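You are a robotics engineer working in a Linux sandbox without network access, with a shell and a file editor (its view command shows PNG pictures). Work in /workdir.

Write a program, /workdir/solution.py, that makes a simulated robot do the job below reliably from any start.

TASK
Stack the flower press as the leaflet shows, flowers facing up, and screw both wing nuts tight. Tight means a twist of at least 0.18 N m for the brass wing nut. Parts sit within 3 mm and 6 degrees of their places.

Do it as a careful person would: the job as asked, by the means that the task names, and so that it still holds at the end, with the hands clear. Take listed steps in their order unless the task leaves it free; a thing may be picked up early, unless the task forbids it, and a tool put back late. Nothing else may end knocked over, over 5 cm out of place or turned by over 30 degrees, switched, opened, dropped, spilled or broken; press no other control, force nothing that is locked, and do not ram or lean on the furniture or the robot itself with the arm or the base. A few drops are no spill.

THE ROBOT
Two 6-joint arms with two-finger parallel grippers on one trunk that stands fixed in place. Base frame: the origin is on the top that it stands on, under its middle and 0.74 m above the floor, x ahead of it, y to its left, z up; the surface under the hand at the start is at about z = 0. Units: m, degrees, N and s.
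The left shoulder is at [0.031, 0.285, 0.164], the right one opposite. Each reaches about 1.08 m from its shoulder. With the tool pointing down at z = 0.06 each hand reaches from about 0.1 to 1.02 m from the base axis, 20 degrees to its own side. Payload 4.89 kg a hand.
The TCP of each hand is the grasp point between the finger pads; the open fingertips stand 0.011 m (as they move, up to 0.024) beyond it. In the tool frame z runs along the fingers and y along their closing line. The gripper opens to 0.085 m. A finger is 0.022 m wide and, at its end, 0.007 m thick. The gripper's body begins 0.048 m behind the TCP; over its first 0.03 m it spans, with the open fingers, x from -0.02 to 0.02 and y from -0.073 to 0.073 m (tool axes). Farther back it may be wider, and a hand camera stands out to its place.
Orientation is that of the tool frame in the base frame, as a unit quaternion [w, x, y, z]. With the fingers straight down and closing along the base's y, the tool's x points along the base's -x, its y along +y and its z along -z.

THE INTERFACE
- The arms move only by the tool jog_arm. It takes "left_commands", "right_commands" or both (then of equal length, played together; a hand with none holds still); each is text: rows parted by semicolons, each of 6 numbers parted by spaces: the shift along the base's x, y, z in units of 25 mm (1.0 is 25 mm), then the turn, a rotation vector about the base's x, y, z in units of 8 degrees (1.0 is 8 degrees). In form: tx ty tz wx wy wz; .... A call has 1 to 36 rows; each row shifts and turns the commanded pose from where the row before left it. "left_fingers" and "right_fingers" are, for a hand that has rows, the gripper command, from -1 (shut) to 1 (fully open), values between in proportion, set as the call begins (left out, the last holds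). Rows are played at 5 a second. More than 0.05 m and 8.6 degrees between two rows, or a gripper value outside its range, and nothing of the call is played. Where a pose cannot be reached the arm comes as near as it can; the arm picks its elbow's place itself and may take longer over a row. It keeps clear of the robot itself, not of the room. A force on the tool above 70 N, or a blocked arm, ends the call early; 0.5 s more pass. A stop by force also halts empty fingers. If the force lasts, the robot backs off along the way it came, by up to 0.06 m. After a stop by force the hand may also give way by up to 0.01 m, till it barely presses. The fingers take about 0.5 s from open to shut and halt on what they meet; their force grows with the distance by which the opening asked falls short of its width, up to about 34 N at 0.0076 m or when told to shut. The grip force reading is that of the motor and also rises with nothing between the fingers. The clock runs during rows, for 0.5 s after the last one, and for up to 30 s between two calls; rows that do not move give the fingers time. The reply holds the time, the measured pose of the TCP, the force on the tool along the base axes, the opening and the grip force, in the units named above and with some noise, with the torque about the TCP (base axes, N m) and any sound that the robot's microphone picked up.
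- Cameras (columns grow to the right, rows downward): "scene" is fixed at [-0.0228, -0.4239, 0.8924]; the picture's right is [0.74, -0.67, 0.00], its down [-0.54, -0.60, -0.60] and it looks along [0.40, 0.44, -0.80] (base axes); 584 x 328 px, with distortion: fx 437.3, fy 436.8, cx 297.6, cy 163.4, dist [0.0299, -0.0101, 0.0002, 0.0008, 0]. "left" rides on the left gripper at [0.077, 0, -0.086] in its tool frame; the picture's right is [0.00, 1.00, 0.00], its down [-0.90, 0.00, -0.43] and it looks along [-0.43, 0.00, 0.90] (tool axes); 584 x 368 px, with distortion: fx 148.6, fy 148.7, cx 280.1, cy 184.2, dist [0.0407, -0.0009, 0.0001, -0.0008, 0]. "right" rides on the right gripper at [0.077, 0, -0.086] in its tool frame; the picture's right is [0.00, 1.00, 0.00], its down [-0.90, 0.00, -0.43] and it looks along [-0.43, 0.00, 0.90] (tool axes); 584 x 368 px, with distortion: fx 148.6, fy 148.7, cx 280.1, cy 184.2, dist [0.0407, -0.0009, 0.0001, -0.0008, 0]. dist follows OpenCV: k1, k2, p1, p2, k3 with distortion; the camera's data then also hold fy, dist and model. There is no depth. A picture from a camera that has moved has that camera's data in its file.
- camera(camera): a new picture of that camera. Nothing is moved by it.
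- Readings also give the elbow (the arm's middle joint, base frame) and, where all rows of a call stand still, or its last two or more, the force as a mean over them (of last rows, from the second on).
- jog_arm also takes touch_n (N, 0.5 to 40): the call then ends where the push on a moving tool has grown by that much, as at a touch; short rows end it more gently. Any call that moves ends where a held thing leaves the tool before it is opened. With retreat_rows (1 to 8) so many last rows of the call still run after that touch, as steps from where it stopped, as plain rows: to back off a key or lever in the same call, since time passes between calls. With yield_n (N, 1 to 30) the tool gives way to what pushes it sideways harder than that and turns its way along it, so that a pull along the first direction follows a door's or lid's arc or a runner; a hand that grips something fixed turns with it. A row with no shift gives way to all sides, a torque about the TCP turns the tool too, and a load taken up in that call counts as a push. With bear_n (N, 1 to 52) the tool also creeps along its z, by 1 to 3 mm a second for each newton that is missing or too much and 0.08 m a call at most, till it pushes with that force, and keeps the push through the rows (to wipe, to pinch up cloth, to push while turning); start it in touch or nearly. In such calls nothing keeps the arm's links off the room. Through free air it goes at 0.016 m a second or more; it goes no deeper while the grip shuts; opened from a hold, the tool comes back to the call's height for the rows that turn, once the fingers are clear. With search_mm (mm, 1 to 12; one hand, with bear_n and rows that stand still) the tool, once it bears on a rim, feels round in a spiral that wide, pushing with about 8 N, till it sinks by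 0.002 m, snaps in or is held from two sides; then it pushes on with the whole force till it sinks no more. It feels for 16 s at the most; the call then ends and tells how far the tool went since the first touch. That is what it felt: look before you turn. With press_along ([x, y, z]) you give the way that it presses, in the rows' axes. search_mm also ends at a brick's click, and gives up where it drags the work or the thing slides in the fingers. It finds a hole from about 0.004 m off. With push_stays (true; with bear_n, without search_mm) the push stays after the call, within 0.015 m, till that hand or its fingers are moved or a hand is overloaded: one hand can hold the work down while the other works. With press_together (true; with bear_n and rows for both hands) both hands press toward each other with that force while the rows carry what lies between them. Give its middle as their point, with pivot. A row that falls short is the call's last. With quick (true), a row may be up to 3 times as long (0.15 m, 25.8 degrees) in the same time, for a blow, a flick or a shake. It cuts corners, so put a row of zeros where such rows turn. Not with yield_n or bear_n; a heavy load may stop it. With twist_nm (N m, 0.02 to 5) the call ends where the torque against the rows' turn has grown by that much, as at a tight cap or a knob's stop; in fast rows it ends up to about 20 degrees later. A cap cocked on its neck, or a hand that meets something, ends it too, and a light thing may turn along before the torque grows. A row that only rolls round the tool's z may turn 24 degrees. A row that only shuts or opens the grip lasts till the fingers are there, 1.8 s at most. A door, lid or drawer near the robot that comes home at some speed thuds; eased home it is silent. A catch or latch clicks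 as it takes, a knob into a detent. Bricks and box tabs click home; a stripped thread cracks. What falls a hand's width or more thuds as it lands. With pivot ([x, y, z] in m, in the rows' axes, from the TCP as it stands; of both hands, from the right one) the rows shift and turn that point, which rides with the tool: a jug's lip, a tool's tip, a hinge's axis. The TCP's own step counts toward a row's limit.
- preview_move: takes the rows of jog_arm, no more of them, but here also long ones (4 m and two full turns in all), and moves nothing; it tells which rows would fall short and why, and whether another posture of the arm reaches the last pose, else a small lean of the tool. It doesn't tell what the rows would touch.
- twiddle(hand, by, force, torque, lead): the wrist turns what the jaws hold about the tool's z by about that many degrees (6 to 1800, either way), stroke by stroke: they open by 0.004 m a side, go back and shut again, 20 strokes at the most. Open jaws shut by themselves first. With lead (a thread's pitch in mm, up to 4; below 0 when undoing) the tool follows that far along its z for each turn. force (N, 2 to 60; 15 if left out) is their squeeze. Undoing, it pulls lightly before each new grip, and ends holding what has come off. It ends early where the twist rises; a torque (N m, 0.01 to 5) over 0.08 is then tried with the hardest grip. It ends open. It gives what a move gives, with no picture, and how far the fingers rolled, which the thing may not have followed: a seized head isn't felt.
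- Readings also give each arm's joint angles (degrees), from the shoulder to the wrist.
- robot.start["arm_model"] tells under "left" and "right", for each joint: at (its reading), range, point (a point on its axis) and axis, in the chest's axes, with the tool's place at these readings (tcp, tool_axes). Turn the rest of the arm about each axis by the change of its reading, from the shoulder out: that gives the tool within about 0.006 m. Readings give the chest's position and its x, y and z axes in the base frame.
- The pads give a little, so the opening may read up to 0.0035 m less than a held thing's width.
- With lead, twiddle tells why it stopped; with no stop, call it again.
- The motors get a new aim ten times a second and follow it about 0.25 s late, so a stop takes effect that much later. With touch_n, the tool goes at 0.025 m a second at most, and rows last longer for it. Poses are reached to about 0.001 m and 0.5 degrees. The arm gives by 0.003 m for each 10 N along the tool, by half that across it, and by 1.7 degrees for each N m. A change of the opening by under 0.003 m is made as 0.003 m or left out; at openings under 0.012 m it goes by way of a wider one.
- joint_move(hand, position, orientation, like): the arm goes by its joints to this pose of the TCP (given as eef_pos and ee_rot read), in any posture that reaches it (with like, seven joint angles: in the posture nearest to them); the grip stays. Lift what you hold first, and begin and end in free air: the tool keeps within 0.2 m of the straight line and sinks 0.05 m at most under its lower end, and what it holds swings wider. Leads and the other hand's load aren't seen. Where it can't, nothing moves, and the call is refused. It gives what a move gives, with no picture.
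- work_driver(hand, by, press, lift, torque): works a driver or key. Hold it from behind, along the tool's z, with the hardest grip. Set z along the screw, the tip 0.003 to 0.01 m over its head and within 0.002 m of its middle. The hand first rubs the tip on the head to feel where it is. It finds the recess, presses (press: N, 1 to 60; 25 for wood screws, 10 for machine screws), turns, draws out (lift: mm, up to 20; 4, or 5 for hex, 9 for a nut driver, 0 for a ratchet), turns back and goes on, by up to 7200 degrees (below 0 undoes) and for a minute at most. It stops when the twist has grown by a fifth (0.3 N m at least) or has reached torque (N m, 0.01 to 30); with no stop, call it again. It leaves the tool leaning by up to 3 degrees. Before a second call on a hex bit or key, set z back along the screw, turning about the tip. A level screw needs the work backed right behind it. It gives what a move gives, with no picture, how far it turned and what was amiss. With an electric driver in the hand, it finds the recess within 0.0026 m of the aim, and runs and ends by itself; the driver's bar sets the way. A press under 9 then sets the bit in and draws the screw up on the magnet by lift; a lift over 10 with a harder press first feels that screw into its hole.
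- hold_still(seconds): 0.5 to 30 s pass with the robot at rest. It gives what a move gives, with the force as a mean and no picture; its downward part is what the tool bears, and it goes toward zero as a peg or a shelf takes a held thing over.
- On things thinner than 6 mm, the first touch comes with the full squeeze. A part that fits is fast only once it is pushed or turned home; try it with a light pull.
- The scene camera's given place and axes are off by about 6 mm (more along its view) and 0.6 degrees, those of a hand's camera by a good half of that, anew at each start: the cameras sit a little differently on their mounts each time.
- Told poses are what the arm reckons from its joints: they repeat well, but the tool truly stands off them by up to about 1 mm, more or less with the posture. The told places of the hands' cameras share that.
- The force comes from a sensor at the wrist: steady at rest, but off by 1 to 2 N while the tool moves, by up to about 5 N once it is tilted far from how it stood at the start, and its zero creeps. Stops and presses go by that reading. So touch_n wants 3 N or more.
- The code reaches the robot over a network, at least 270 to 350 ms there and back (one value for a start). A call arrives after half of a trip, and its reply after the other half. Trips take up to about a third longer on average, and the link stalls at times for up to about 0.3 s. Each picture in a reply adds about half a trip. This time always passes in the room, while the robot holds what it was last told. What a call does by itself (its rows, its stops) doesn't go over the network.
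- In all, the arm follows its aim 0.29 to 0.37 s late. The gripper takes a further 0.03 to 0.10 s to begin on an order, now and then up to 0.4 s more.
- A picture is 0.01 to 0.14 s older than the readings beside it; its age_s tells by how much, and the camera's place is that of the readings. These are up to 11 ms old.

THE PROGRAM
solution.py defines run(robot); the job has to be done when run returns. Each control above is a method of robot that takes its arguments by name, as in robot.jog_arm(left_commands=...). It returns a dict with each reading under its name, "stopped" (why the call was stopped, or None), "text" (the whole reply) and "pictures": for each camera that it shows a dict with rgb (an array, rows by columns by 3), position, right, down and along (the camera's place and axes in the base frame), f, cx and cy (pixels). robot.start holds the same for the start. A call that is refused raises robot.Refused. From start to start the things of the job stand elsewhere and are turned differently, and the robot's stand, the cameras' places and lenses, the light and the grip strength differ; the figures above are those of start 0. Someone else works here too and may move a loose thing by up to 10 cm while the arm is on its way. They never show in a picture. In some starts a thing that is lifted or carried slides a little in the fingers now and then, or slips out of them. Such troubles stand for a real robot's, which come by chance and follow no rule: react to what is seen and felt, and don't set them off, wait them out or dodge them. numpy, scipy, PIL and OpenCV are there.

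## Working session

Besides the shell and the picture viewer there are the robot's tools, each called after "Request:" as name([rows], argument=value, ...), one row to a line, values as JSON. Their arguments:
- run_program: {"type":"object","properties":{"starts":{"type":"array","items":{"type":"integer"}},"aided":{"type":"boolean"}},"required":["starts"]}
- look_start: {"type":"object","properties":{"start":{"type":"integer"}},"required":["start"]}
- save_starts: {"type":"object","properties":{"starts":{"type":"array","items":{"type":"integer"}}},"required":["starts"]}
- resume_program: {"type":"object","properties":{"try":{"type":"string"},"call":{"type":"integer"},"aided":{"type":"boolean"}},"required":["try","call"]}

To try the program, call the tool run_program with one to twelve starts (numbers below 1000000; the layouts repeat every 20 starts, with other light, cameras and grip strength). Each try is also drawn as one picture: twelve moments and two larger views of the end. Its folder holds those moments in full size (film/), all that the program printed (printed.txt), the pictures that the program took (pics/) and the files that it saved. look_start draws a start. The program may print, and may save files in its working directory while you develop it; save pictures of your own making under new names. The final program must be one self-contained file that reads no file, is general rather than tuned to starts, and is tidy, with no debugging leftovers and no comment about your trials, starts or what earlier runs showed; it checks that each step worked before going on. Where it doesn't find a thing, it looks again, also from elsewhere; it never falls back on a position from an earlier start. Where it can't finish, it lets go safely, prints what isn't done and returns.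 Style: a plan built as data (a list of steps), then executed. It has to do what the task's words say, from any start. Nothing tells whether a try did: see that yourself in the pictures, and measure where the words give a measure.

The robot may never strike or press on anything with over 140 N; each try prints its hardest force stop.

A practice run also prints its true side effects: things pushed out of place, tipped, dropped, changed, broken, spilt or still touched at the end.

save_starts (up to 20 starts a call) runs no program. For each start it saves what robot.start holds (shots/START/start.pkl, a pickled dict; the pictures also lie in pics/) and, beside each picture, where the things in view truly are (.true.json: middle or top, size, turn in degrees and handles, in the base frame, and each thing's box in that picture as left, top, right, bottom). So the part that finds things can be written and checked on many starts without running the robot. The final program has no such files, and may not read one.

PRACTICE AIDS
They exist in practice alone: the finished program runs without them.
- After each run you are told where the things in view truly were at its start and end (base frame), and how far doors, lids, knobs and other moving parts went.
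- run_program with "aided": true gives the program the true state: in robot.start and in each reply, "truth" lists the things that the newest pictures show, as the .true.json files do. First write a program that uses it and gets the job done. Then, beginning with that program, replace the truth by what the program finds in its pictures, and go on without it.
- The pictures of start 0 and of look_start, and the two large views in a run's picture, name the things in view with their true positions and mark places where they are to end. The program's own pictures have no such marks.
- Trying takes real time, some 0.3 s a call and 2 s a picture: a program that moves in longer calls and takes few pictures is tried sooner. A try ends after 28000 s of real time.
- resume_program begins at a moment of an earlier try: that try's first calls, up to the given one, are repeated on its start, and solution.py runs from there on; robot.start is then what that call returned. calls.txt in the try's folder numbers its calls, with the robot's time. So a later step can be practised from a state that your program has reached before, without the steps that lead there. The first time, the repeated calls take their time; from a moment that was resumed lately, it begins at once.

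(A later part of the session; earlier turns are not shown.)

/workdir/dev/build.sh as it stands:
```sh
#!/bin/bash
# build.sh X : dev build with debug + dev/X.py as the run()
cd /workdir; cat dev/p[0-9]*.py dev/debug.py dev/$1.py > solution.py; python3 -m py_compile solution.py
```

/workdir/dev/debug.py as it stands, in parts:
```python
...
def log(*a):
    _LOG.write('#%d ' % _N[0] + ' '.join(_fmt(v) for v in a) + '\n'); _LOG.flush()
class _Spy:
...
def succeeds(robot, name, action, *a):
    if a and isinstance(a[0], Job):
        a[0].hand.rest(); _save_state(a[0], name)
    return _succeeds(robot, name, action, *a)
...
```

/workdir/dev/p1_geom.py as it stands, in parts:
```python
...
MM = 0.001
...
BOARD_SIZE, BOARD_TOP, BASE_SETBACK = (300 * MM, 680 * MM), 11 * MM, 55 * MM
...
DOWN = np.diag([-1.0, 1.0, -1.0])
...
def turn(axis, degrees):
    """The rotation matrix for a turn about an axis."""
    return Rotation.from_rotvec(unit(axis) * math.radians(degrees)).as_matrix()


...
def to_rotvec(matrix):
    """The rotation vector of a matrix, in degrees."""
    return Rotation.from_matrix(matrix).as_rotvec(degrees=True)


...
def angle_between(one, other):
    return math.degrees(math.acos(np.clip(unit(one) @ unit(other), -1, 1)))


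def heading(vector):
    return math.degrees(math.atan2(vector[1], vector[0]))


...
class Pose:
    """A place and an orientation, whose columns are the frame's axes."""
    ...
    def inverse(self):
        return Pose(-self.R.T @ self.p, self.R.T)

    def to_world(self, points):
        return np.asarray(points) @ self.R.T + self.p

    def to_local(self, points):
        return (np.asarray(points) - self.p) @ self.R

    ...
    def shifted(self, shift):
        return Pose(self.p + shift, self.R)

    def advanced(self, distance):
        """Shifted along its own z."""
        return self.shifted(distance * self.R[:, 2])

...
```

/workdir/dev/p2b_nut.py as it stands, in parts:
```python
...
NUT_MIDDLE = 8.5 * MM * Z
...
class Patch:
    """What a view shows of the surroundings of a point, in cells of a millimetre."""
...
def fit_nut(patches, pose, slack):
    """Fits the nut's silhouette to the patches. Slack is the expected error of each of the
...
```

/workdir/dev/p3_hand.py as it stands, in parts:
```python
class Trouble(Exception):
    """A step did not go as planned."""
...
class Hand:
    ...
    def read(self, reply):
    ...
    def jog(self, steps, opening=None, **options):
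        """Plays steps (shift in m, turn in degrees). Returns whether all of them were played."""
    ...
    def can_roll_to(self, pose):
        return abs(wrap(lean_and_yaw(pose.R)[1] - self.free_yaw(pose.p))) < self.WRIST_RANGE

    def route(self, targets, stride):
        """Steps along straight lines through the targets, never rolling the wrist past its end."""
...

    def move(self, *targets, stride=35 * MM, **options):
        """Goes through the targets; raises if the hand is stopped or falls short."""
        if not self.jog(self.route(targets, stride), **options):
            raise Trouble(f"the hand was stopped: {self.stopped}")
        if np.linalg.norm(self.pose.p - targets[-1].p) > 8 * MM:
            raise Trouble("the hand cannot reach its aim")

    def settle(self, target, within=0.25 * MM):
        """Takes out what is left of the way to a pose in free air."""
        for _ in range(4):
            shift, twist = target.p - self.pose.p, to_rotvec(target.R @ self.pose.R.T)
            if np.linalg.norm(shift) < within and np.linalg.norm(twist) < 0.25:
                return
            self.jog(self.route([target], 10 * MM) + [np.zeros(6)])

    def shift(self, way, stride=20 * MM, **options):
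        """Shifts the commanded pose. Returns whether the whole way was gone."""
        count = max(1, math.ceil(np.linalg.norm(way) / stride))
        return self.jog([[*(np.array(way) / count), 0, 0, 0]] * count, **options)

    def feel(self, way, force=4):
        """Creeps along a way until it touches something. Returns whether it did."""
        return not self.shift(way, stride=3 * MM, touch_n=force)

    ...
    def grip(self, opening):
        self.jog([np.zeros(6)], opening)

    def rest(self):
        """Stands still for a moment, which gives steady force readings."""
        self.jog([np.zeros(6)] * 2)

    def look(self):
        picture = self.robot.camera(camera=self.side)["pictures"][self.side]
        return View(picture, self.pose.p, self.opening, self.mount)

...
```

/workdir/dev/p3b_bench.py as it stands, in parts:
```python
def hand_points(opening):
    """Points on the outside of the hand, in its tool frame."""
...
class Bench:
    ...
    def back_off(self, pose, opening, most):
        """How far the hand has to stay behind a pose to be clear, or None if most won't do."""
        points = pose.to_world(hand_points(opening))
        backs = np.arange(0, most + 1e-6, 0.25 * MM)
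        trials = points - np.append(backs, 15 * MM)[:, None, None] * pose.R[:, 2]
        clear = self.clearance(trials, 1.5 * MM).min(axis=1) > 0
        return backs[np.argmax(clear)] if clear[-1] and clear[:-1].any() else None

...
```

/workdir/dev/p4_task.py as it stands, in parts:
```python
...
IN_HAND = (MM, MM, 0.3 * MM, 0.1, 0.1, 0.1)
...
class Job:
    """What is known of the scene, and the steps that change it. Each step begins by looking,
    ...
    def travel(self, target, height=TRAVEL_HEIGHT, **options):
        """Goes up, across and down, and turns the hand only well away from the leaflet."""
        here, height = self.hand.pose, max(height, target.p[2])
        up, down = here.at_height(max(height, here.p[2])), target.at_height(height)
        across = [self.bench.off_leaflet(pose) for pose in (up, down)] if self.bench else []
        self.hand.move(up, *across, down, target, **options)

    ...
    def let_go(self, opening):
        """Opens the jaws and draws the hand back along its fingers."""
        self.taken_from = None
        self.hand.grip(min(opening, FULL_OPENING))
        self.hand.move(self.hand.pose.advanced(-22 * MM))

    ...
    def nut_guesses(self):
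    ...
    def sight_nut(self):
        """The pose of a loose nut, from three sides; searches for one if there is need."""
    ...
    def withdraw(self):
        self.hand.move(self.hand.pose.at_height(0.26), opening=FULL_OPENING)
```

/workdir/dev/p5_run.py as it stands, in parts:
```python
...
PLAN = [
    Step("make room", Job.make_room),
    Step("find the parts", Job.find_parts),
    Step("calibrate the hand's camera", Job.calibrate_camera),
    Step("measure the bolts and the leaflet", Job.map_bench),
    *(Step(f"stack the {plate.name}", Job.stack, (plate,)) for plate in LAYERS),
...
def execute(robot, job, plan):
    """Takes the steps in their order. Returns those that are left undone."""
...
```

View /workdir/v/a.png

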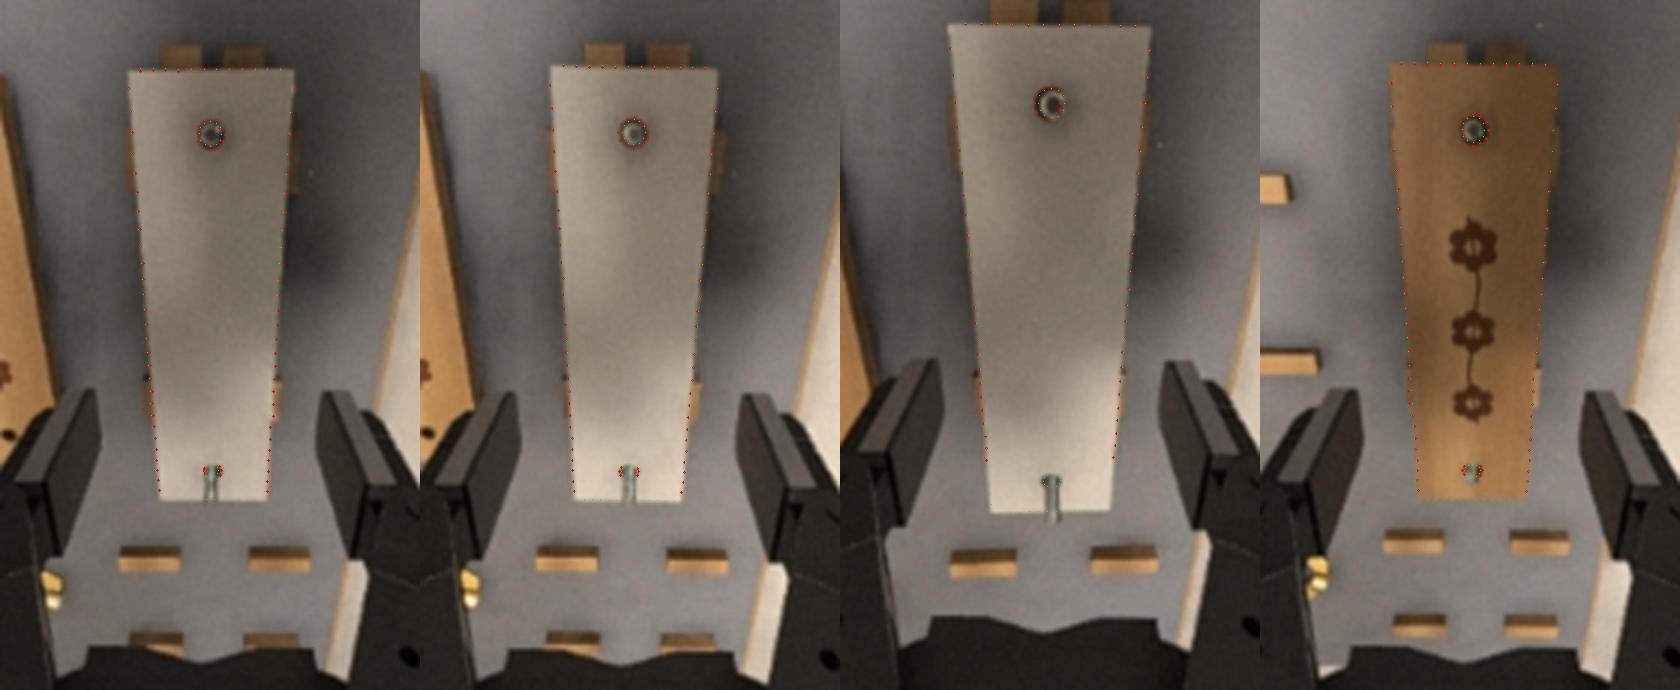

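```bash
cd /workdir
python3 - <<'E'
s=open('/workdir/dev/p3_hand.py').read()
old=s[s.index("    def move(self"):s.index("    def settle(")]
new='''    def move(self, *targets, stride=35 * MM, **options):
        """Goes through the targets; raises if the hand is stopped or falls short."""
        for way in (targets, targets[-1:]):
            if not self.jog(self.route(way, stride), **options):
                raise Trouble(f"the hand was stopped: {self.stopped}")
            miss = np.linalg.norm(self.pose.p - targets[-1].p)
            if not 5 * MM < miss < 25 * MM:
                break
        if miss > 8 * MM:
            raise Trouble("the hand cannot reach its aim")

'''
s=s.replace(old,new)
open('/workdir/dev/p3_hand.py','w').write(s)
E
cat > dev/x8.py <<'E'
def run(robot):
    robot = _Spy(robot); j = Job(robot); hand = j.hand
    execute(robot, j, PLAN[:4])
    j.stack_top = 0.027
    import random
    rnd = random.Random(int(abs(j.bolts[0][1]) * 1e6))
    combos = [(b, p) for b in (4, 8, 12, 16) for p in (0.3, 1.8)] * 2
    rnd.shuffle(combos)
    next(j.nut_guesses()); spots = sorted(j.brass, key=lambda s: j.bench.leaflet.to_local(s)[0])
    j.loose_nut = spots[0]
    for n, (bank, press) in enumerate([(0, 0.3)] + combos):
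        try:
            nut = j.sight_nut()
            if abs(nut.tilt - 90) > 15: log('NOTLYING'); j.loose_nut = spots[-1]; continue
            opts = []
            for side in (-1, 1):
                line = side * nut.R[:, 0]
                b = math.copysign(bank, line[2])
                axes = turn(Z, heading(line) - 90) @ turn(X, b) @ DOWN
                pose = Pose(nut.to_world(13.5 * MM * Z), axes)
                low = pose.to_world(hand_points(44.6 * MM))[:, 2].min()
                pose = pose.advanced((low - BOARD_TOP) / math.cos(math.radians(bank)))
                if hand.can_roll_to(pose): opts.append((-(axes[:, 0] @ nut.R[:, 2]), side, pose, angle_between(axes[:, 1], line)))
            _, _, pose, askew = min(opts, key=lambda o: o[:2])
            if j.bench.back_off(pose, 44.6 * MM, 3 * MM) is None: log('NOROOM'); j.loose_nut = spots[-1]; continue
            j.travel(pose.advanced(-12 * MM).shifted(5 * MM * Z), height=0.11, opening=44.6 * MM)
            hand.settle(pose.advanced(-12 * MM), 0.5 * MM)
            touched = hand.feel(pose.advanced(4 * MM).p - hand.pose.p)
            at = pose.to_local(hand.pose.p) / MM; f0 = hand.force[2]
            hand.shift(press * MM * pose.R[:, 2]); f1 = hand.force[2]
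            hand.grip(0); hand.rest()
            w1, f2, at2 = hand.opening, hand.force[2], pose.to_local(hand.pose.p) / MM
            hand.look()
            ok = w1 > 30 * MM; held = hand.pose.inverse() @ nut; seen = None; ov = 0
            if ok:
                here = hand.pose
                hand.move(here.shifted(20 * MM * Z)); hand.rest(); v = hand.look()
                seen, ov = fit_nut([Patch(v, (v.tool @ held).to_world(NUT_MIDDLE))], v.tool @ held, IN_HAND)
                seen = to_rotvec((v.tool.inverse() @ seen).R @ held.R.T)
            w2 = hand.opening
            log('TRIAL bank', bank, 'press', press, 'askew %.0f' % askew, touched, at, 'f', f0, f1, f2, 'z %.1f' % at2[2], 'w %.1f %.1f' % (w1 * 1000, w2 * 1000), seen, ov)
            if ok: hand.feel(-22 * MM * Z, force=3)
            j.let_go(46 * MM)
        except Trouble as t:
            log('TROUBLE', t); succeeds(robot, 'rec', j.recover)
    j.withdraw()
E
dev/build.sh x8
```

```text
(no output)
```

Request:
run_program(starts=[20,25,27,29,32,34,36,39], aided=true)

```text
start 20: the program ran to its end; ended at 788 s after 379 calls; force stops 0; side effects: none; picture: runs/013_start20/film.png
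truly, at the start (base frame, m): yellow blotter pad middle [0.22, -0.19, 0.025], turned -90.0 degrees; pink blotter pad middle [0.305, 0.27, 0.025], turned -90.0 degrees; blue blotter pad middle [0.305, -0.19, 0.025], turned -90.0 degrees; flower press top middle [0.37, 0.04, 0.027], turned -90.0 degrees; brass wing nut middle [0.412, 0.2, 0.019], turned -132.0 degrees; brass wing nut middle [0.446, 0.119, 0.019], turned 101.0 degrees; flower press leaflet middle [0.595, 0.026, 0.133], turned -92.0 degrees; grey project board middle [0.32, 0.04, 0.011], turned -90.0 degrees; flower press base middle [0.265, 0.04, 0.045], turned -90.0 degrees
truly, at the end (base frame, m): yellow blotter pad middle [0.22, -0.19, 0.025], turned -90.0 degrees; pink blotter pad middle [0.305, 0.27, 0.025], turned -90.0 degrees; blue blotter pad middle [0.305, -0.19, 0.025], turned -90.0 degrees; white cover pad middle [0.22, 0.27, 0.025], turned -90.0 degrees; flower press top middle [0.37, 0.04, 0.027], turned -90.0 degrees; brass wing nut middle [0.405, 0.286, 0.017], turned -100.0 degrees; brass wing nut middle [0.451, 0.123, 0.017], turned 114.0 degrees; flower press leaflet middle [0.595, 0.026, 0.133], turned -92.0 degrees; grey project board middle [0.32, 0.04, 0.011], turned -90.0 degrees; flower press base middle [0.265, 0.04, 0.045], turned -90.0 degrees

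start 25: the program ran to its end; ended at 1123 s after 567 calls; force stops 0; side effects: none; picture: runs/013_start25/film.png
truly, at the start (base frame, m): yellow blotter pad middle [0.22, -0.14, 0.025], turned -90.0 degrees; pink blotter pad middle [0.305, 0.32, 0.025], turned -90.0 degrees; blue blotter pad middle [0.305, -0.14, 0.025], turned -90.0 degrees; white cover pad middle [0.22, 0.32, 0.025], turned -90.0 degrees; flower press top middle [0.37, 0.09, 0.027], turned -90.0 degrees; brass wing nut middle [0.442, 0.279, 0.019], turned 165.0 degrees; brass wing nut middle [0.457, 0.162, 0.019], turned 39.0 degrees; flower press leaflet middle [0.603, 0.094, 0.133], turned -90.0 degrees; grey project board middle [0.32, 0.09, 0.011], turned -90.0 degrees; flower press base middle [0.265, 0.09, 0.045], turned -90.0 degrees
truly, at the end (base frame, m): yellow blotter pad middle [0.22, -0.14, 0.025], turned -90.0 degrees; pink blotter pad middle [0.305, 0.32, 0.025], turned -90.0 degrees; blue blotter pad middle [0.305, -0.14, 0.025], turned -90.0 degrees; white cover pad middle [0.22, 0.32, 0.025], turned -90.0 degrees; flower press top middle [0.37, 0.09, 0.027], turned -90.0 degrees; brass wing nut middle [0.451, 0.274, 0.018], turned -175.0 degrees; brass wing nut middle [0.455, 0.161, 0.018], turned 38.0 degrees; flower press leaflet middle [0.603, 0.094, 0.133], turned -90.0 degrees; grey project board middle [0.32, 0.09, 0.011], turned -90.0 degrees; flower press base middle [0.265, 0.09, 0.045], turned -90.0 degrees

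start 27: the program ran to its end; ended at 697 s after 338 calls; force stops 1, the hardest at 70 N; side effects: none; picture: runs/013_start27/film.png
truly, at the start (base frame, m): yellow blotter pad middle [0.22, -0.14, 0.025], turned -90.0 degrees; pink blotter pad middle [0.305, 0.32, 0.025], turned -90.0 degrees; blue blotter pad middle [0.305, -0.14, 0.025], turned -90.0 degrees; white cover pad middle [0.22, 0.32, 0.025], turned -90.0 degrees; flower press top middle [0.37, 0.09, 0.027], turned -90.0 degrees; brass wing nut middle [0.43, 0.082, 0.019], turned -38.0 degrees; brass wing nut middle [0.369, -0.107, 0.019], turned 43.0 degrees; flower press leaflet middle [0.594, 0.104, 0.133], turned -92.0 degrees; grey project board middle [0.32, 0.09, 0.011], turned -90.0 degrees; flower press base middle [0.265, 0.09, 0.045], turned -90.0 degrees
truly, at the end (base frame, m): yellow blotter pad middle [0.22, -0.14, 0.025], turned -90.0 degrees; pink blotter pad middle [0.305, 0.32, 0.025], turned -90.0 degrees; blue blotter pad middle [0.304, -0.14, 0.025], turned -90.0 degrees; white cover pad middle [0.22, 0.32, 0.025], turned -90.0 degrees; flower press top middle [0.37, 0.09, 0.027], turned -90.0 degrees; brass wing nut middle [0.428, 0.084, 0.018], turned -38.0 degrees; brass wing nut middle [0.363, -0.109, 0.018], turned 17.0 degrees; flower press leaflet middle [0.594, 0.104, 0.133], turned -92.0 degrees; grey project board middle [0.32, 0.09, 0.011], turned -90.0 degrees; flower press base middle [0.265, 0.09, 0.045], turned -90.0 degrees

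start 29: the program ran to its end; ended at 1068 s after 558 calls; force stops 0; side effects: none; picture: runs/013_start29/film.png
truly, at the start (base frame, m): yellow blotter pad middle [0.22, -0.14, 0.025], turned -90.0 degrees; pink blotter pad middle [0.305, 0.32, 0.025], turned -90.0 degrees; blue blotter pad middle [0.305, -0.14, 0.025], turned -90.0 degrees; white cover pad middle [0.22, 0.32, 0.025], turned -90.0 degrees; flower press top middle [0.37, 0.09, 0.027], turned -90.0 degrees; brass wing nut middle [0.463, 0.27, 0.019], turned -114.0 degrees; brass wing nut middle [0.436, 0.019, 0.019], turned -59.0 degrees; flower press leaflet middle [0.602, 0.113, 0.133], turned -90.0 degrees; grey project board middle [0.32, 0.09, 0.011], turned -90.0 degrees; flower press base middle [0.265, 0.09, 0.045], turned -90.0 degrees
truly, at the end (base frame, m): yellow blotter pad middle [0.22, -0.14, 0.025], turned -90.0 degrees; pink blotter pad middle [0.305, 0.32, 0.025], turned -90.0 degrees; blue blotter pad middle [0.305, -0.14, 0.025], turned -90.0 degrees; flower press top middle [0.369, 0.09, 0.027], turned -91.0 degrees; brass wing nut middle [0.462, 0.268, 0.018], turned -113.0 degrees; brass wing nut middle [0.431, 0.019, 0.018], turned -175.0 degrees; flower press leaflet middle [0.602, 0.113, 0.133], turned -90.0 degrees; grey project board middle [0.32, 0.09, 0.011], turned -90.0 degrees; flower press base middle [0.265, 0.09, 0.045], turned -90.0 degrees

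start 32: the program ran to its end; ended at 1001 s after 530 calls; force stops 1, the hardest at 70 N; side effects: none; picture: runs/013_start32/film.png
truly, at the start (base frame, m): yellow blotter pad middle [0.27, -0.19, 0.025], turned -90.0 degrees; pink blotter pad middle [0.355, 0.27, 0.025], turned -90.0 degrees; blue blotter pad middle [0.355, -0.19, 0.025], turned -90.0 degrees; white cover pad middle [0.27, 0.27, 0.025], turned -90.0 degrees; flower press top middle [0.42, 0.04, 0.027], turned -90.0 degrees; brass wing nut middle [0.486, 0.219, 0.019], turned -112.0 degrees; brass wing nut middle [0.429, 0.195, 0.019], turned -31.0 degrees; flower press leaflet middle [0.648, 0.051, 0.133], turned -90.0 degrees; grey project board middle [0.37, 0.04, 0.011], turned -90.0 degrees; flower press base middle [0.315, 0.04, 0.045], turned -90.0 degrees
truly, at the end (base frame, m): yellow blotter pad middle [0.27, -0.19, 0.025], turned -90.0 degrees; pink blotter pad middle [0.355, 0.27, 0.025], turned -90.0 degrees; blue blotter pad middle [0.355, -0.19, 0.025], turned -90.0 degrees; white cover pad middle [0.27, 0.27, 0.025], turned -90.0 degrees; flower press top middle [0.42, 0.04, 0.027], turned -90.0 degrees; brass wing nut middle [0.485, 0.217, 0.018], turned -111.0 degrees; brass wing nut middle [0.435, 0.197, 0.018], turned -159.0 degrees; flower press leaflet middle [0.648, 0.051, 0.133], turned -90.0 degrees; grey project board middle [0.37, 0.04, 0.011], turned -90.0 degrees; flower press base middle [0.315, 0.04, 0.045], turned -90.0 degrees

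start 34: the program ran to its end; ended at 940 s after 505 calls; force stops 1, the hardest at 70 N; side effects: none; picture: runs/013_start34/film.png
truly, at the start (base frame, m): yellow blotter pad middle [0.22, -0.14, 0.025], turned -90.0 degrees; pink blotter pad middle [0.305, 0.32, 0.025], turned -90.0 degrees; blue blotter pad middle [0.305, -0.14, 0.025], turned -90.0 degrees; white cover pad middle [0.22, 0.32, 0.025], turned -90.0 degrees; flower press top middle [0.37, 0.09, 0.027], turned -90.0 degrees; brass wing nut middle [0.436, 0.249, 0.019], turned -89.0 degrees; brass wing nut middle [0.427, -0.113, 0.019], turned 25.0 degrees; flower press leaflet middle [0.59, 0.096, 0.133], turned -89.0 degrees; grey project board middle [0.32, 0.09, 0.011], turned -90.0 degrees; flower press base middle [0.265, 0.09, 0.045], turned -90.0 degrees
truly, at the end (base frame, m): yellow blotter pad middle [0.22, -0.14, 0.025], turned -90.0 degrees; pink blotter pad middle [0.305, 0.32, 0.025], turned -90.0 degrees; blue blotter pad middle [0.305, -0.14, 0.025], turned -90.0 degrees; white cover pad middle [0.22, 0.32, 0.025], turned -90.0 degrees; flower press top middle [0.37, 0.09, 0.027], turned -90.0 degrees; brass wing nut middle [0.444, 0.254, 0.018], turned 166.0 degrees; brass wing nut middle [0.431, -0.117, 0.018], turned -9.0 degrees; flower press leaflet middle [0.59, 0.096, 0.133], turned -89.0 degrees; grey project board middle [0.32, 0.09, 0.011], turned -90.0 degrees; flower press base middle [0.265, 0.09, 0.045], turned -90.0 degrees

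start 36: the program ran to its end; ended at 721 s after 349 calls; force stops 0; side effects: none; picture: runs/013_start36/film.png
truly, at the start (base frame, m): yellow blotter pad middle [0.22, -0.14, 0.025], turned -90.0 degrees; pink blotter pad middle [0.305, 0.32, 0.025], turned -90.0 degrees; blue blotter pad middle [0.305, -0.14, 0.025], turned -90.0 degrees; white cover pad middle [0.22, 0.32, 0.025], turned -90.0 degrees; flower press top middle [0.37, 0.09, 0.027], turned -90.0 degrees; brass wing nut middle [0.438, 0.293, 0.019], turned 78.0 degrees; brass wing nut middle [0.415, -0.109, 0.019], turned -179.0 degrees; flower press leaflet middle [0.589, 0.094, 0.133], turned -89.0 degrees; grey project board middle [0.32, 0.09, 0.011], turned -90.0 degrees; flower press base middle [0.265, 0.09, 0.045], turned -90.0 degrees
truly, at the end (base frame, m): yellow blotter pad middle [0.22, -0.14, 0.025], turned -90.0 degrees; pink blotter pad middle [0.305, 0.32, 0.025], turned -90.0 degrees; blue blotter pad middle [0.305, -0.14, 0.025], turned -90.0 degrees; white cover pad middle [0.22, 0.32, 0.025], turned -90.0 degrees; flower press top middle [0.37, 0.09, 0.027], turned -90.0 degrees; brass wing nut middle [0.446, 0.29, 0.017], turned 41.0 degrees; brass wing nut middle [0.413, -0.109, 0.018], turned -179.0 degrees; flower press leaflet middle [0.589, 0.094, 0.133], turned -89.0 degrees; grey project board middle [0.32, 0.09, 0.011], turned -90.0 degrees; flower press base middle [0.265, 0.09, 0.045], turned -90.0 degrees

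start 39: the program ran to its end; ended at 962 s after 513 calls; force stops 0; side effects: none; picture: runs/013_start39/film.png
truly, at the start (base frame, m): yellow blotter pad middle [0.22, -0.14, 0.025], turned -90.0 degrees; pink blotter pad middle [0.305, 0.32, 0.025], turned -90.0 degrees; blue blotter pad middle [0.305, -0.14, 0.025], turned -90.0 degrees; white cover pad middle [0.22, 0.32, 0.025], turned -90.0 degrees; flower press top middle [0.37, 0.09, 0.027], turned -90.0 degrees; brass wing nut middle [0.438, 0.248, 0.019], turned -82.0 degrees; brass wing nut middle [0.461, 0.144, 0.019], turned 36.0 degrees; flower press leaflet middle [0.602, 0.12, 0.133], turned -90.0 degrees; grey project board middle [0.32, 0.09, 0.011], turned -90.0 degrees; flower press base middle [0.265, 0.09, 0.045], turned -90.0 degrees
truly, at the end (base frame, m): yellow blotter pad middle [0.22, -0.14, 0.025], turned -90.0 degrees; pink blotter pad middle [0.305, 0.32, 0.025], turned -90.0 degrees; blue blotter pad middle [0.305, -0.14, 0.025], turned -90.0 degrees; white cover pad middle [0.22, 0.32, 0.025], turned -90.0 degrees; flower press top middle [0.37, 0.09, 0.027], turned -90.0 degrees; brass wing nut middle [0.441, 0.249, 0.018], turned 121.0 degrees; brass wing nut middle [0.459, 0.143, 0.018], turned 35.0 degrees; flower press leaflet middle [0.602, 0.12, 0.133], turned -90.0 degrees; grey project board middle [0.32, 0.09, 0.011], turned -90.0 degrees; flower press base middle [0.265, 0.09, 0.045], turned -90.0 degrees
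```

```bash
cd /workdir; for d in runs/013_*; do echo == $d; grep -E "TRIAL|TROUBLE|NOROOM|NOTLY|STOP jog_arm.*force|TEXT" $d/dev_log.txt | grep -v "push on" | sed -E 's/0\.([0-9]{2})[0-9]+/0.\1/g' | cut -c1-150; done | head -190
```

```text
== runs/013_start20
#146 TRIAL bank 0 press 0.3 askew 2 True [-0.45 0.07 1.39] f 0.6 0.6 7.1 z -0.6 w 0.0 0.0 None 0
#229 NOTLYING
#249 TRIAL bank 12 press 0.3 askew 7 True [-0.56 0.08 1.96] f 1.8 2 15 z -3.6 w 22.4 22.4 None 0
#261 NOTLYING
#270 NOTLYING
#279 NOTLYING
#288 NOTLYING
#297 NOTLYING
#306 NOTLYING
#315 NOTLYING
#324 NOTLYING
#333 NOTLYING
#342 NOTLYING
#351 NOTLYING
#360 NOTLYING
#369 NOTLYING
#378 NOTLYING
== runs/013_start25
#175 TRIAL bank 0 press 0.3 askew 2 True [-0.16 0.07 -0.00] f 0.3 -0.1 4 z -1.4 w 34.0 33.6 [-21.09 -0.50 0.19] 0.84
#200 TRIAL bank 16 press 0.3 askew 3 True [-0.13 -0.32 0.33] f 1.1 1 0.8 z 0.3 w 34.4 34.4 [-1.08 -0.07 1.87] 0.83
#225 TRIAL bank 12 press 1.8 askew 7 True [-0.46 0.73 0.46] f 1 4.5 4.7 z 0.6 w 34.8 34.8 [-2.68 -1.87 -1.02] 0.83
#250 TRIAL bank 12 press 0.3 askew 7 True [-0.03 0.10 0.43] f 0.7 0.6 2.9 z 0.1 w 34.8 34.8 [-1.30 0.61 -0.29] 0.84
#274 TRIAL bank 4 press 1.8 askew 13 True [-0.25 -0.07 0.07] f 0.6 4 6.2 z -0.9 w 34.0 34.0 [-3.17 1.13 -3.27] 0.87
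#299 TRIAL bank 8 press 0.3 askew 11 True [-0.08 -0.31 0.31] f 0.8 0.4 2.7 z -0.9 w 34.4 34.4 [-0.70 1.98 -0.42] 0.86
#324 TRIAL bank 4 press 0.3 askew 12 True [-0.26 -0.21 0.06] f 0.6 0.3 2.5 z -0.9 w 34.0 34.0 [-6.36 0.99 -5.80] 0.87
#347 TRIAL bank 8 press 0.3 askew 7 True [-0.26 0.10 0.06] f 0.7 0.3 2.1 z -0.7 w 34.4 34.4 [-6.57 0.18 -3.72] 0.84
#371 TRIAL bank 16 press 1.8 askew 3 True [-0.29 0.49 0.36] f 1 3.9 4.7 z 0.3 w 34.4 34.4 [0.40 -2.74 8.33] 0.85
#394 TRIAL bank 4 press 1.8 askew 13 True [-0.53 -0.39 0.05] f 0.8 4.2 6 z -1.1 w 34.0 34.0 [-4.96 1.63 -7.80] 0.85
#419 TRIAL bank 16 press 1.8 askew 2 True [-0.37 0.59 0.39] f 1.5 4.6 4.8 z 0.5 w 34.4 34.4 [-2.28 -1.00 2.51] 0.86
#444 TRIAL bank 12 press 1.8 askew 2 True [0.01 -0.00 0.30] f 0.7 4.1 4.4 z 0.2 w 34.8 34.8 [-2.96 -0.06 -0.71] 0.84
#466 TRIAL bank 8 press 1.8 askew 3 True [0.25 0.23 0.39] f 0.6 3.7 4.1 z -0.2 w 34.4 34.4 [-4.18 -0.70 -1.24] 0.86
#491 TRIAL bank 12 press 0.3 askew 2 True [0.16 -0.20 0.47] f 0.8 0.2 2.2 z 0.1 w 34.8 34.8 [-1.32 -0.83 3.87] 0.85
#513 TRIAL bank 4 press 0.3 askew 16 True [-0.35 0.00 -0.01] f 0 -0.5 2.5 z -0.9 w 34.4 34.4 [-0.66 -3.15 0.36] 0.83
#538 TRIAL bank 16 press 0.3 askew 1 True [-0.35 0.54 0.48] f 0 0 0.4 z 0.3 w 34.4 34.4 [2.49 4.39 7.45] 0.84
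#563 TRIAL bank 8 press 1.8 askew 8 True [-0.36 -0.03 0.25] f -0.1 3.1 3.5 z -0.1 w 34.8 34.8 [-1.20 -1.81 -1.85] 0.85
== runs/013_start27
#151 TRIAL bank 0 press 0.3 askew 1 True [0.77 -0.22 -0.00] f 0.9 0.6 12.1 z -1.5 w 33.7 33.7 [19.56 0.91 -6.03] 0.80
#173 TRIAL bank 12 press 0.3 askew 7 True [-0.30 -0.32 0.68] f 1.6 1 16.1 z -5.0 w 21.6 21.6 None 0
#198 TRIAL bank 12 press 1.8 askew 4 True [-0.56 -0.06 0.42] f 1.7 6.3 6.8 z 0.6 w 34.3 34.3 [0.43 -5.17 5.89] 0.78
#216   STOP jog_arm stopped in row 1 (right hand): the force on the tool passed its limit at 70 N (the readings are from after the stop); the commande
#216   TEXT jog_arm stops so far: 1, the hardest at 70 N
#217   TEXT jog_arm stops so far: 1, the hardest at 70 N
#218 TRIAL bank 8 press 0.3 askew 7 True [-0.25 -0.57 0.33] f 0.8 0.7 3.2 z -6.6 w 21.9 21.9 None 0
#219   TEXT jog_arm stops so far: 1, the hardest at 70 N
#220   TEXT jog_arm stops so far: 1, the hardest at 70 N
#221   TEXT jog_arm stops so far: 1, the hardest at 70 N
#222   TEXT jog_arm stops so far: 1, the hardest at 70 N
#224   TEXT jog_arm stops so far: 1, the hardest at 70 N
#225   TEXT jog_arm stops so far: 1, the hardest at 70 N
#227   TEXT jog_arm stops so far: 1, the hardest at 70 N
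#228   TEXT jog_arm stops so far: 1, the hardest at 70 N
#229 NOROOM
#230   TEXT jog_arm stops so far: 1, the hardest at 70 N
#231   TEXT jog_arm stops so far: 1, the hardest at 70 N
#233   TEXT jog_arm stops so far: 1, the hardest at 70 N
#234   TEXT jog_arm stops so far: 1, the hardest at 70 N
#236   TEXT jog_arm stops so far: 1, the hardest at 70 N
#237   TEXT jog_arm stops so far: 1, the hardest at 70 N
#238 NOROOM
#239   TEXT jog_arm stops so far: 1, the hardest at 70 N
#240   TEXT jog_arm stops so far: 1, the hardest at 70 N
#242   TEXT jog_arm stops so far: 1, the hardest at 70 N
#243   TEXT jog_arm stops so far: 1, the hardest at 70 N
#245   TEXT jog_arm stops so far: 1, the hardest at 70 N
#246   TEXT jog_arm stops so far: 1, the hardest at 70 N
#247 NOROOM
#248   TEXT jog_arm stops so far: 1, the hardest at 70 N
#249   TEXT jog_arm stops so far: 1, the hardest at 70 N
#251   TEXT jog_arm stops so far: 1, the hardest at 70 N
#252   TEXT jog_arm stops so far: 1, the hardest at 70 N
#254   TEXT jog_arm stops so far: 1, the hardest at 70 N
#255   TEXT jog_arm stops so far: 1, the hardest at 70 N
#256 NOROOM
#257   TEXT jog_arm stops so far: 1, the hardest at 70 N
#258   TEXT jog_arm stops so far: 1, the hardest at 70 N
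#260   TEXT jog_arm stops so far: 1, the hardest at 70 N
#261   TEXT jog_arm stops so far: 1, the hardest at 70 N
#263   TEXT jog_arm stops so far: 1, the hardest at 70 N
#264   TEXT jog_arm stops so far: 1, the hardest at 70 N
#265 NOROOM
#266   TEXT jog_arm stops so far: 1, the hardest at 70 N
#267   TEXT jog_arm stops so far: 1, the hardest at 70 N
#269   TEXT jog_arm stops so far: 1, the hardest at 70 N
#270   TEXT jog_arm stops so far: 1, the hardest at 70 N
#272   TEXT jog_arm stops so far: 1, the hardest at 70 N
#273   TEXT jog_arm stops so far: 1, the hardest at 70 N
#274 NOROOM
#275   TEXT jog_arm stops so far: 1, the hardest at 70 N
#276   TEXT jog_arm stops so far: 1, the hardest at 70 N
#278   TEXT jog_arm stops so far: 1, the hardest at 70 N
#279   TEXT jog_arm stops so far: 1, the hardest at 70 N
#281   TEXT jog_arm stops so far: 1, the hardest at 70 N
#282   TEXT jog_arm stops so far: 1, the hardest at 70 N
#283 NOROOM
#284   TEXT jog_arm stops so far: 1, the hardest at 70 N
#285   TEXT jog_arm stops so far: 1, the hardest at 70 N
#287   TEXT jog_arm stops so far: 1, the hardest at 70 N
#288   TEXT jog_arm stops so far: 1, the hardest at 70 N
#290   TEXT jog_arm stops so far: 1, the hardest at 70 N
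#291   TEXT jog_arm stops so far: 1, the hardest at 70 N
#292 NOROOM
#293   TEXT jog_arm stops so far: 1, the hardest at 70 N
#294   TEXT jog_arm stops so far: 1, the hardest at 70 N
#296   TEXT jog_arm stops so far: 1, the hardest at 70 N
#297   TEXT jog_arm stops so far: 1, the hardest at 70 N
#299   TEXT jog_arm stops so far: 1, the hardest at 70 N
#300   TEXT jog_arm stops so far: 1, the hardest at 70 N
#301 NOROOM
#302   TEXT jog_arm stops so far: 1, the hardest at 70 N
#303   TEXT jog_arm stops so far: 1, the hardest at 70 N
#305   TEXT jog_arm stops so far: 1, the hardest at 70 N
#306   TEXT jog_arm stops so far: 1, the hardest at 70 N
#308   TEXT jog_arm stops so far: 1, the hardest at 70 N
#309   TEXT jog_arm stops so far: 1, the hardest at 70 N
#310 NOROOM
#311   TEXT jog_arm stops so far: 1, the hardest at 70 N
#312   TEXT jog_arm stops so far: 1, the hardest at 70 N
#314   TEXT jog_arm stops so far: 1, the hardest at 70 N
#315   TEXT jog_arm stops so far: 1, the hardest at 70 N
#317   TEXT jog_arm stops so far: 1, the hardest at 70 N
#318   TEXT jog_arm stops so far: 1, the hardest at 70 N
#319 NOROOM
#320   TEXT jog_arm stops so far: 1, the hardest at 70 N
#321   TEXT jog_arm stops so far: 1, the hardest at 70 N
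#323   TEXT jog_arm stops so far: 1, the hardest at 70 N
#324   TEXT jog_arm stops so far: 1, the hardest at 70 N
#326   TEXT jog_arm stops so far: 1, the hardest at 70 N
#327   TEXT jog_arm stops so far: 1, the hardest at 70 N
#328 NOROOM
#329   TEXT jog_arm stops so far: 1, the hardest at 70 N
#330   TEXT jog_arm stops so far: 1, the hardest at 70 N
#332   TEXT jog_arm stops so far: 1, the hardest at 70 N
#333   TEXT jog_arm stops so far: 1, the hardest at 70 N
#335   TEXT jog_arm stops so far: 1, the hardest at 70 N
#336   TEXT jog_arm stops so far: 1, the hardest at 70 N
#337 NOROOM
#338   TEXT jog_arm stops so far: 1, the hardest at 70 N
== runs/013_start29
#178 TRIAL bank 0 press 0.3 askew 1 True [-0.70 0.07 0.19] f 1.2 0.7 5.7 z -1.6 w 33.7 33.7 [18.39 1.40 -5.57] 0.77
#203 TRIAL bank 12 press 1.8 askew 9 True [0.10 -0.22 0.35] f 1.3 5.2 5.9 z 0.0 w 34.7 34.7 [-6.01 2.40 1.37] 0.81
#223 TRIAL bank 12 press 0.3 askew 9 True [-0.42 0.29 0.14] f 1.4 1.3 14.4 z -5.1 w 21.1 21.1 None 0
#248 TRIAL bank 8 press 0.3 askew 15 True [0.48 -0.43 0.51] f 1.2 0.8 3.8 z -0.5 w 34.3 34.3 [-4.12 1.60 1.20] 0.82
#270 TRIAL bank 8 press 1.8 askew 15 True [0.43 -0.27 0.39] f 1.3 6.5 5.3 z -0.0 w 34.3 34.3 [-3.76 2.25 2.77] 0.81
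#292 TRIAL bank 16 press 0.3 askew 7 True [-0.08 -0.20 0.69] f 1.4 1 12.6 z -3.5 w 15.2 15.2 None 0
#317 TRIAL bank 8 press 1.8 askew 11 True [-0.42 0.93 0.22] f 1.1 4.5 6.4 z -0.2 w 34.3 34.3 [-1.10 -1.33 6.05] 0.80
#342 TRIAL bank 4 press 1.8 askew 15 True [-0.06 0.02 0.28] f 1.2 4.9 6.7 z -0.7 w 34.0 34.0 [-3.78 2.25 1.83] 0.82
#362 TRIAL bank 16 press 1.8 askew 4 True [0.01 -0.20 0.69] f 1.1 5.3 17.5 z -4.3 w 13.9 13.9 None 0
#384 TRIAL bank 16 press 1.8 askew 3 True [-0.24 -0.07 0.55] f 0.9 2.4 15.1 z -3.3 w 11.9 11.9 None 0
#406 TRIAL bank 16 press 0.3 askew 3 True [0.25 -0.04 0.96] f 1.6 1.4 20.5 z -8.4 w 0.0 0.0 None 0
#431 TRIAL bank 4 press 0.3 askew 16 True [-0.04 0.76 0.42] f 1.4 1.1 3.5 z -0.8 w 34.0 34.0 [0.26 0.75 0.75] 0.80
#456 TRIAL bank 8 press 0.3 askew 13 True [0.26 -0.26 0.49] f 1.2 1 3.1 z -0.1 w 34.3 34.3 [-2.87 0.93 -1.36] 0.78
#481 TRIAL bank 4 press 1.8 askew 15 True [-0.22 -0.17 0.49] f 1.1 5 7.2 z -0.6 w 34.0 34.0 [0.74 4.01 3.68] 0.80
#506 TRIAL bank 12 press 0.3 askew 8 True [0.17 0.36 0.63] f 1.7 1.4 3.4 z 0.2 w 34.7 34.7 [-1.21 1.35 0.69] 0.80
#529 TRIAL bank 12 press 1.8 askew 7 True [-0.34 -0.00 0.41] f 1.6 5.7 4.8 z 0.1 w 34.7 34.7 [0.18 1.24 1.84] 0.77
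#554 TRIAL bank 4 press 0.3 askew 17 True [0.84 0.39 0.15] f 0.7 1.1 4.4 z -1.0 w 34.0 34.0 [-1.18 1.55 3.61] 0.77
== runs/013_start32
#142 TRIAL bank 0 press 0.3 askew 1 True [-0.21 -0.19 0.79] f 0.8 0.7 3.6 z -0.8 w 33.7 33.7 [18.79 2.71 -0.60] 0.85
#164 TRIAL bank 16 press 1.8 askew 5 True [0.11 0.06 1.04] f 0.3 4.3 13.1 z -3.7 w 14.3 14.3 None 0
#189 TRIAL bank 8 press 1.8 askew 14 True [-0.01 0.47 0.89] f 0.6 4.4 4.1 z 0.6 w 34.3 34.3 [-6.35 4.25 2.94] 0.80
#214 TRIAL bank 8 press 1.8 askew 13 True [-0.28 0.33 1.02] f 0.8 4.3 4.8 z 0.5 w 34.3 34.3 [-8.50 2.83 1.93] 0.77
#239 TRIAL bank 16 press 1.8 askew 4 True [-0.14 -0.22 1.22] f 0.6 3.8 4.6 z 1.4 w 34.3 34.3 [-3.87 -1.64 -2.51] 0.76
#264 TRIAL bank 4 press 1.8 askew 17 True [0.39 -0.14 0.99] f 1.1 4 6.6 z -0.3 w 34.1 34.1 [-2.93 2.62 2.69] 0.78
#289 TRIAL bank 4 press 0.3 askew 17 True [-0.01 0.81 1.03] f 0.8 0.6 5 z -0.2 w 34.1 34.1 [1.04 -0.35 3.86] 0.74
#309   STOP jog_arm stopped in row 1 (right hand): the force on the tool passed its limit at 70 N (the readings are from after the stop); the commande
#309   TEXT jog_arm stops so far: 1, the hardest at 70 N
#310   TEXT jog_arm stops so far: 1, the hardest at 70 N
#311 TRIAL bank 16 press 0.3 askew 5 True [0.31 0.55 1.11] f 0.3 -0.1 4.3 z -7.2 w 0.0 0.0 None 0
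#312   TEXT jog_arm stops so far: 1, the hardest at 70 N
#313   TEXT jog_arm stops so far: 1, the hardest at 70 N
#314   TEXT jog_arm stops so far: 1, the hardest at 70 N
#315   TEXT jog_arm stops so far: 1, the hardest at 70 N
#317   TEXT jog_arm stops so far: 1, the hardest at 70 N
#318   TEXT jog_arm stops so far: 1, the hardest at 70 N
#320   TEXT jog_arm stops so far: 1, the hardest at 70 N
#321   TEXT jog_arm stops so far: 1, the hardest at 70 N
#323   TEXT jog_arm stops so far: 1, the hardest at 70 N
#324   TEXT jog_arm stops so far: 1, the hardest at 70 N
#325   TEXT jog_arm stops so far: 1, the hardest at 70 N
#326   TEXT jog_arm stops so far: 1, the hardest at 70 N
#327   TEXT jog_arm stops so far: 1, the hardest at 70 N
#328   TEXT jog_arm stops so far: 1, the hardest at 70 N
#329   TEXT jog_arm stops so far: 1, the hardest at 70 N
#330   TEXT jog_arm stops so far: 1, the hardest at 70 N
#331   TEXT jog_arm stops so far: 1, the hardest at 70 N
#333   TEXT jog_arm stops so far: 1, the hardest at 70 N
#334   TEXT jog_arm stops so far: 1, the hardest at 70 N
#335 TRIAL bank 4 press 0.3 askew 15 True [0.00 0.30 0.86] f 1.1 0.8 3.4 z -0.2 w 34.1 34.1 [0.78 -3.59 0.51] 0.75
#336   TEXT jog_arm stops so far: 1, the hardest at 70 N
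#337   TEXT jog_arm stops so far: 1, the hardest at 70 N
```

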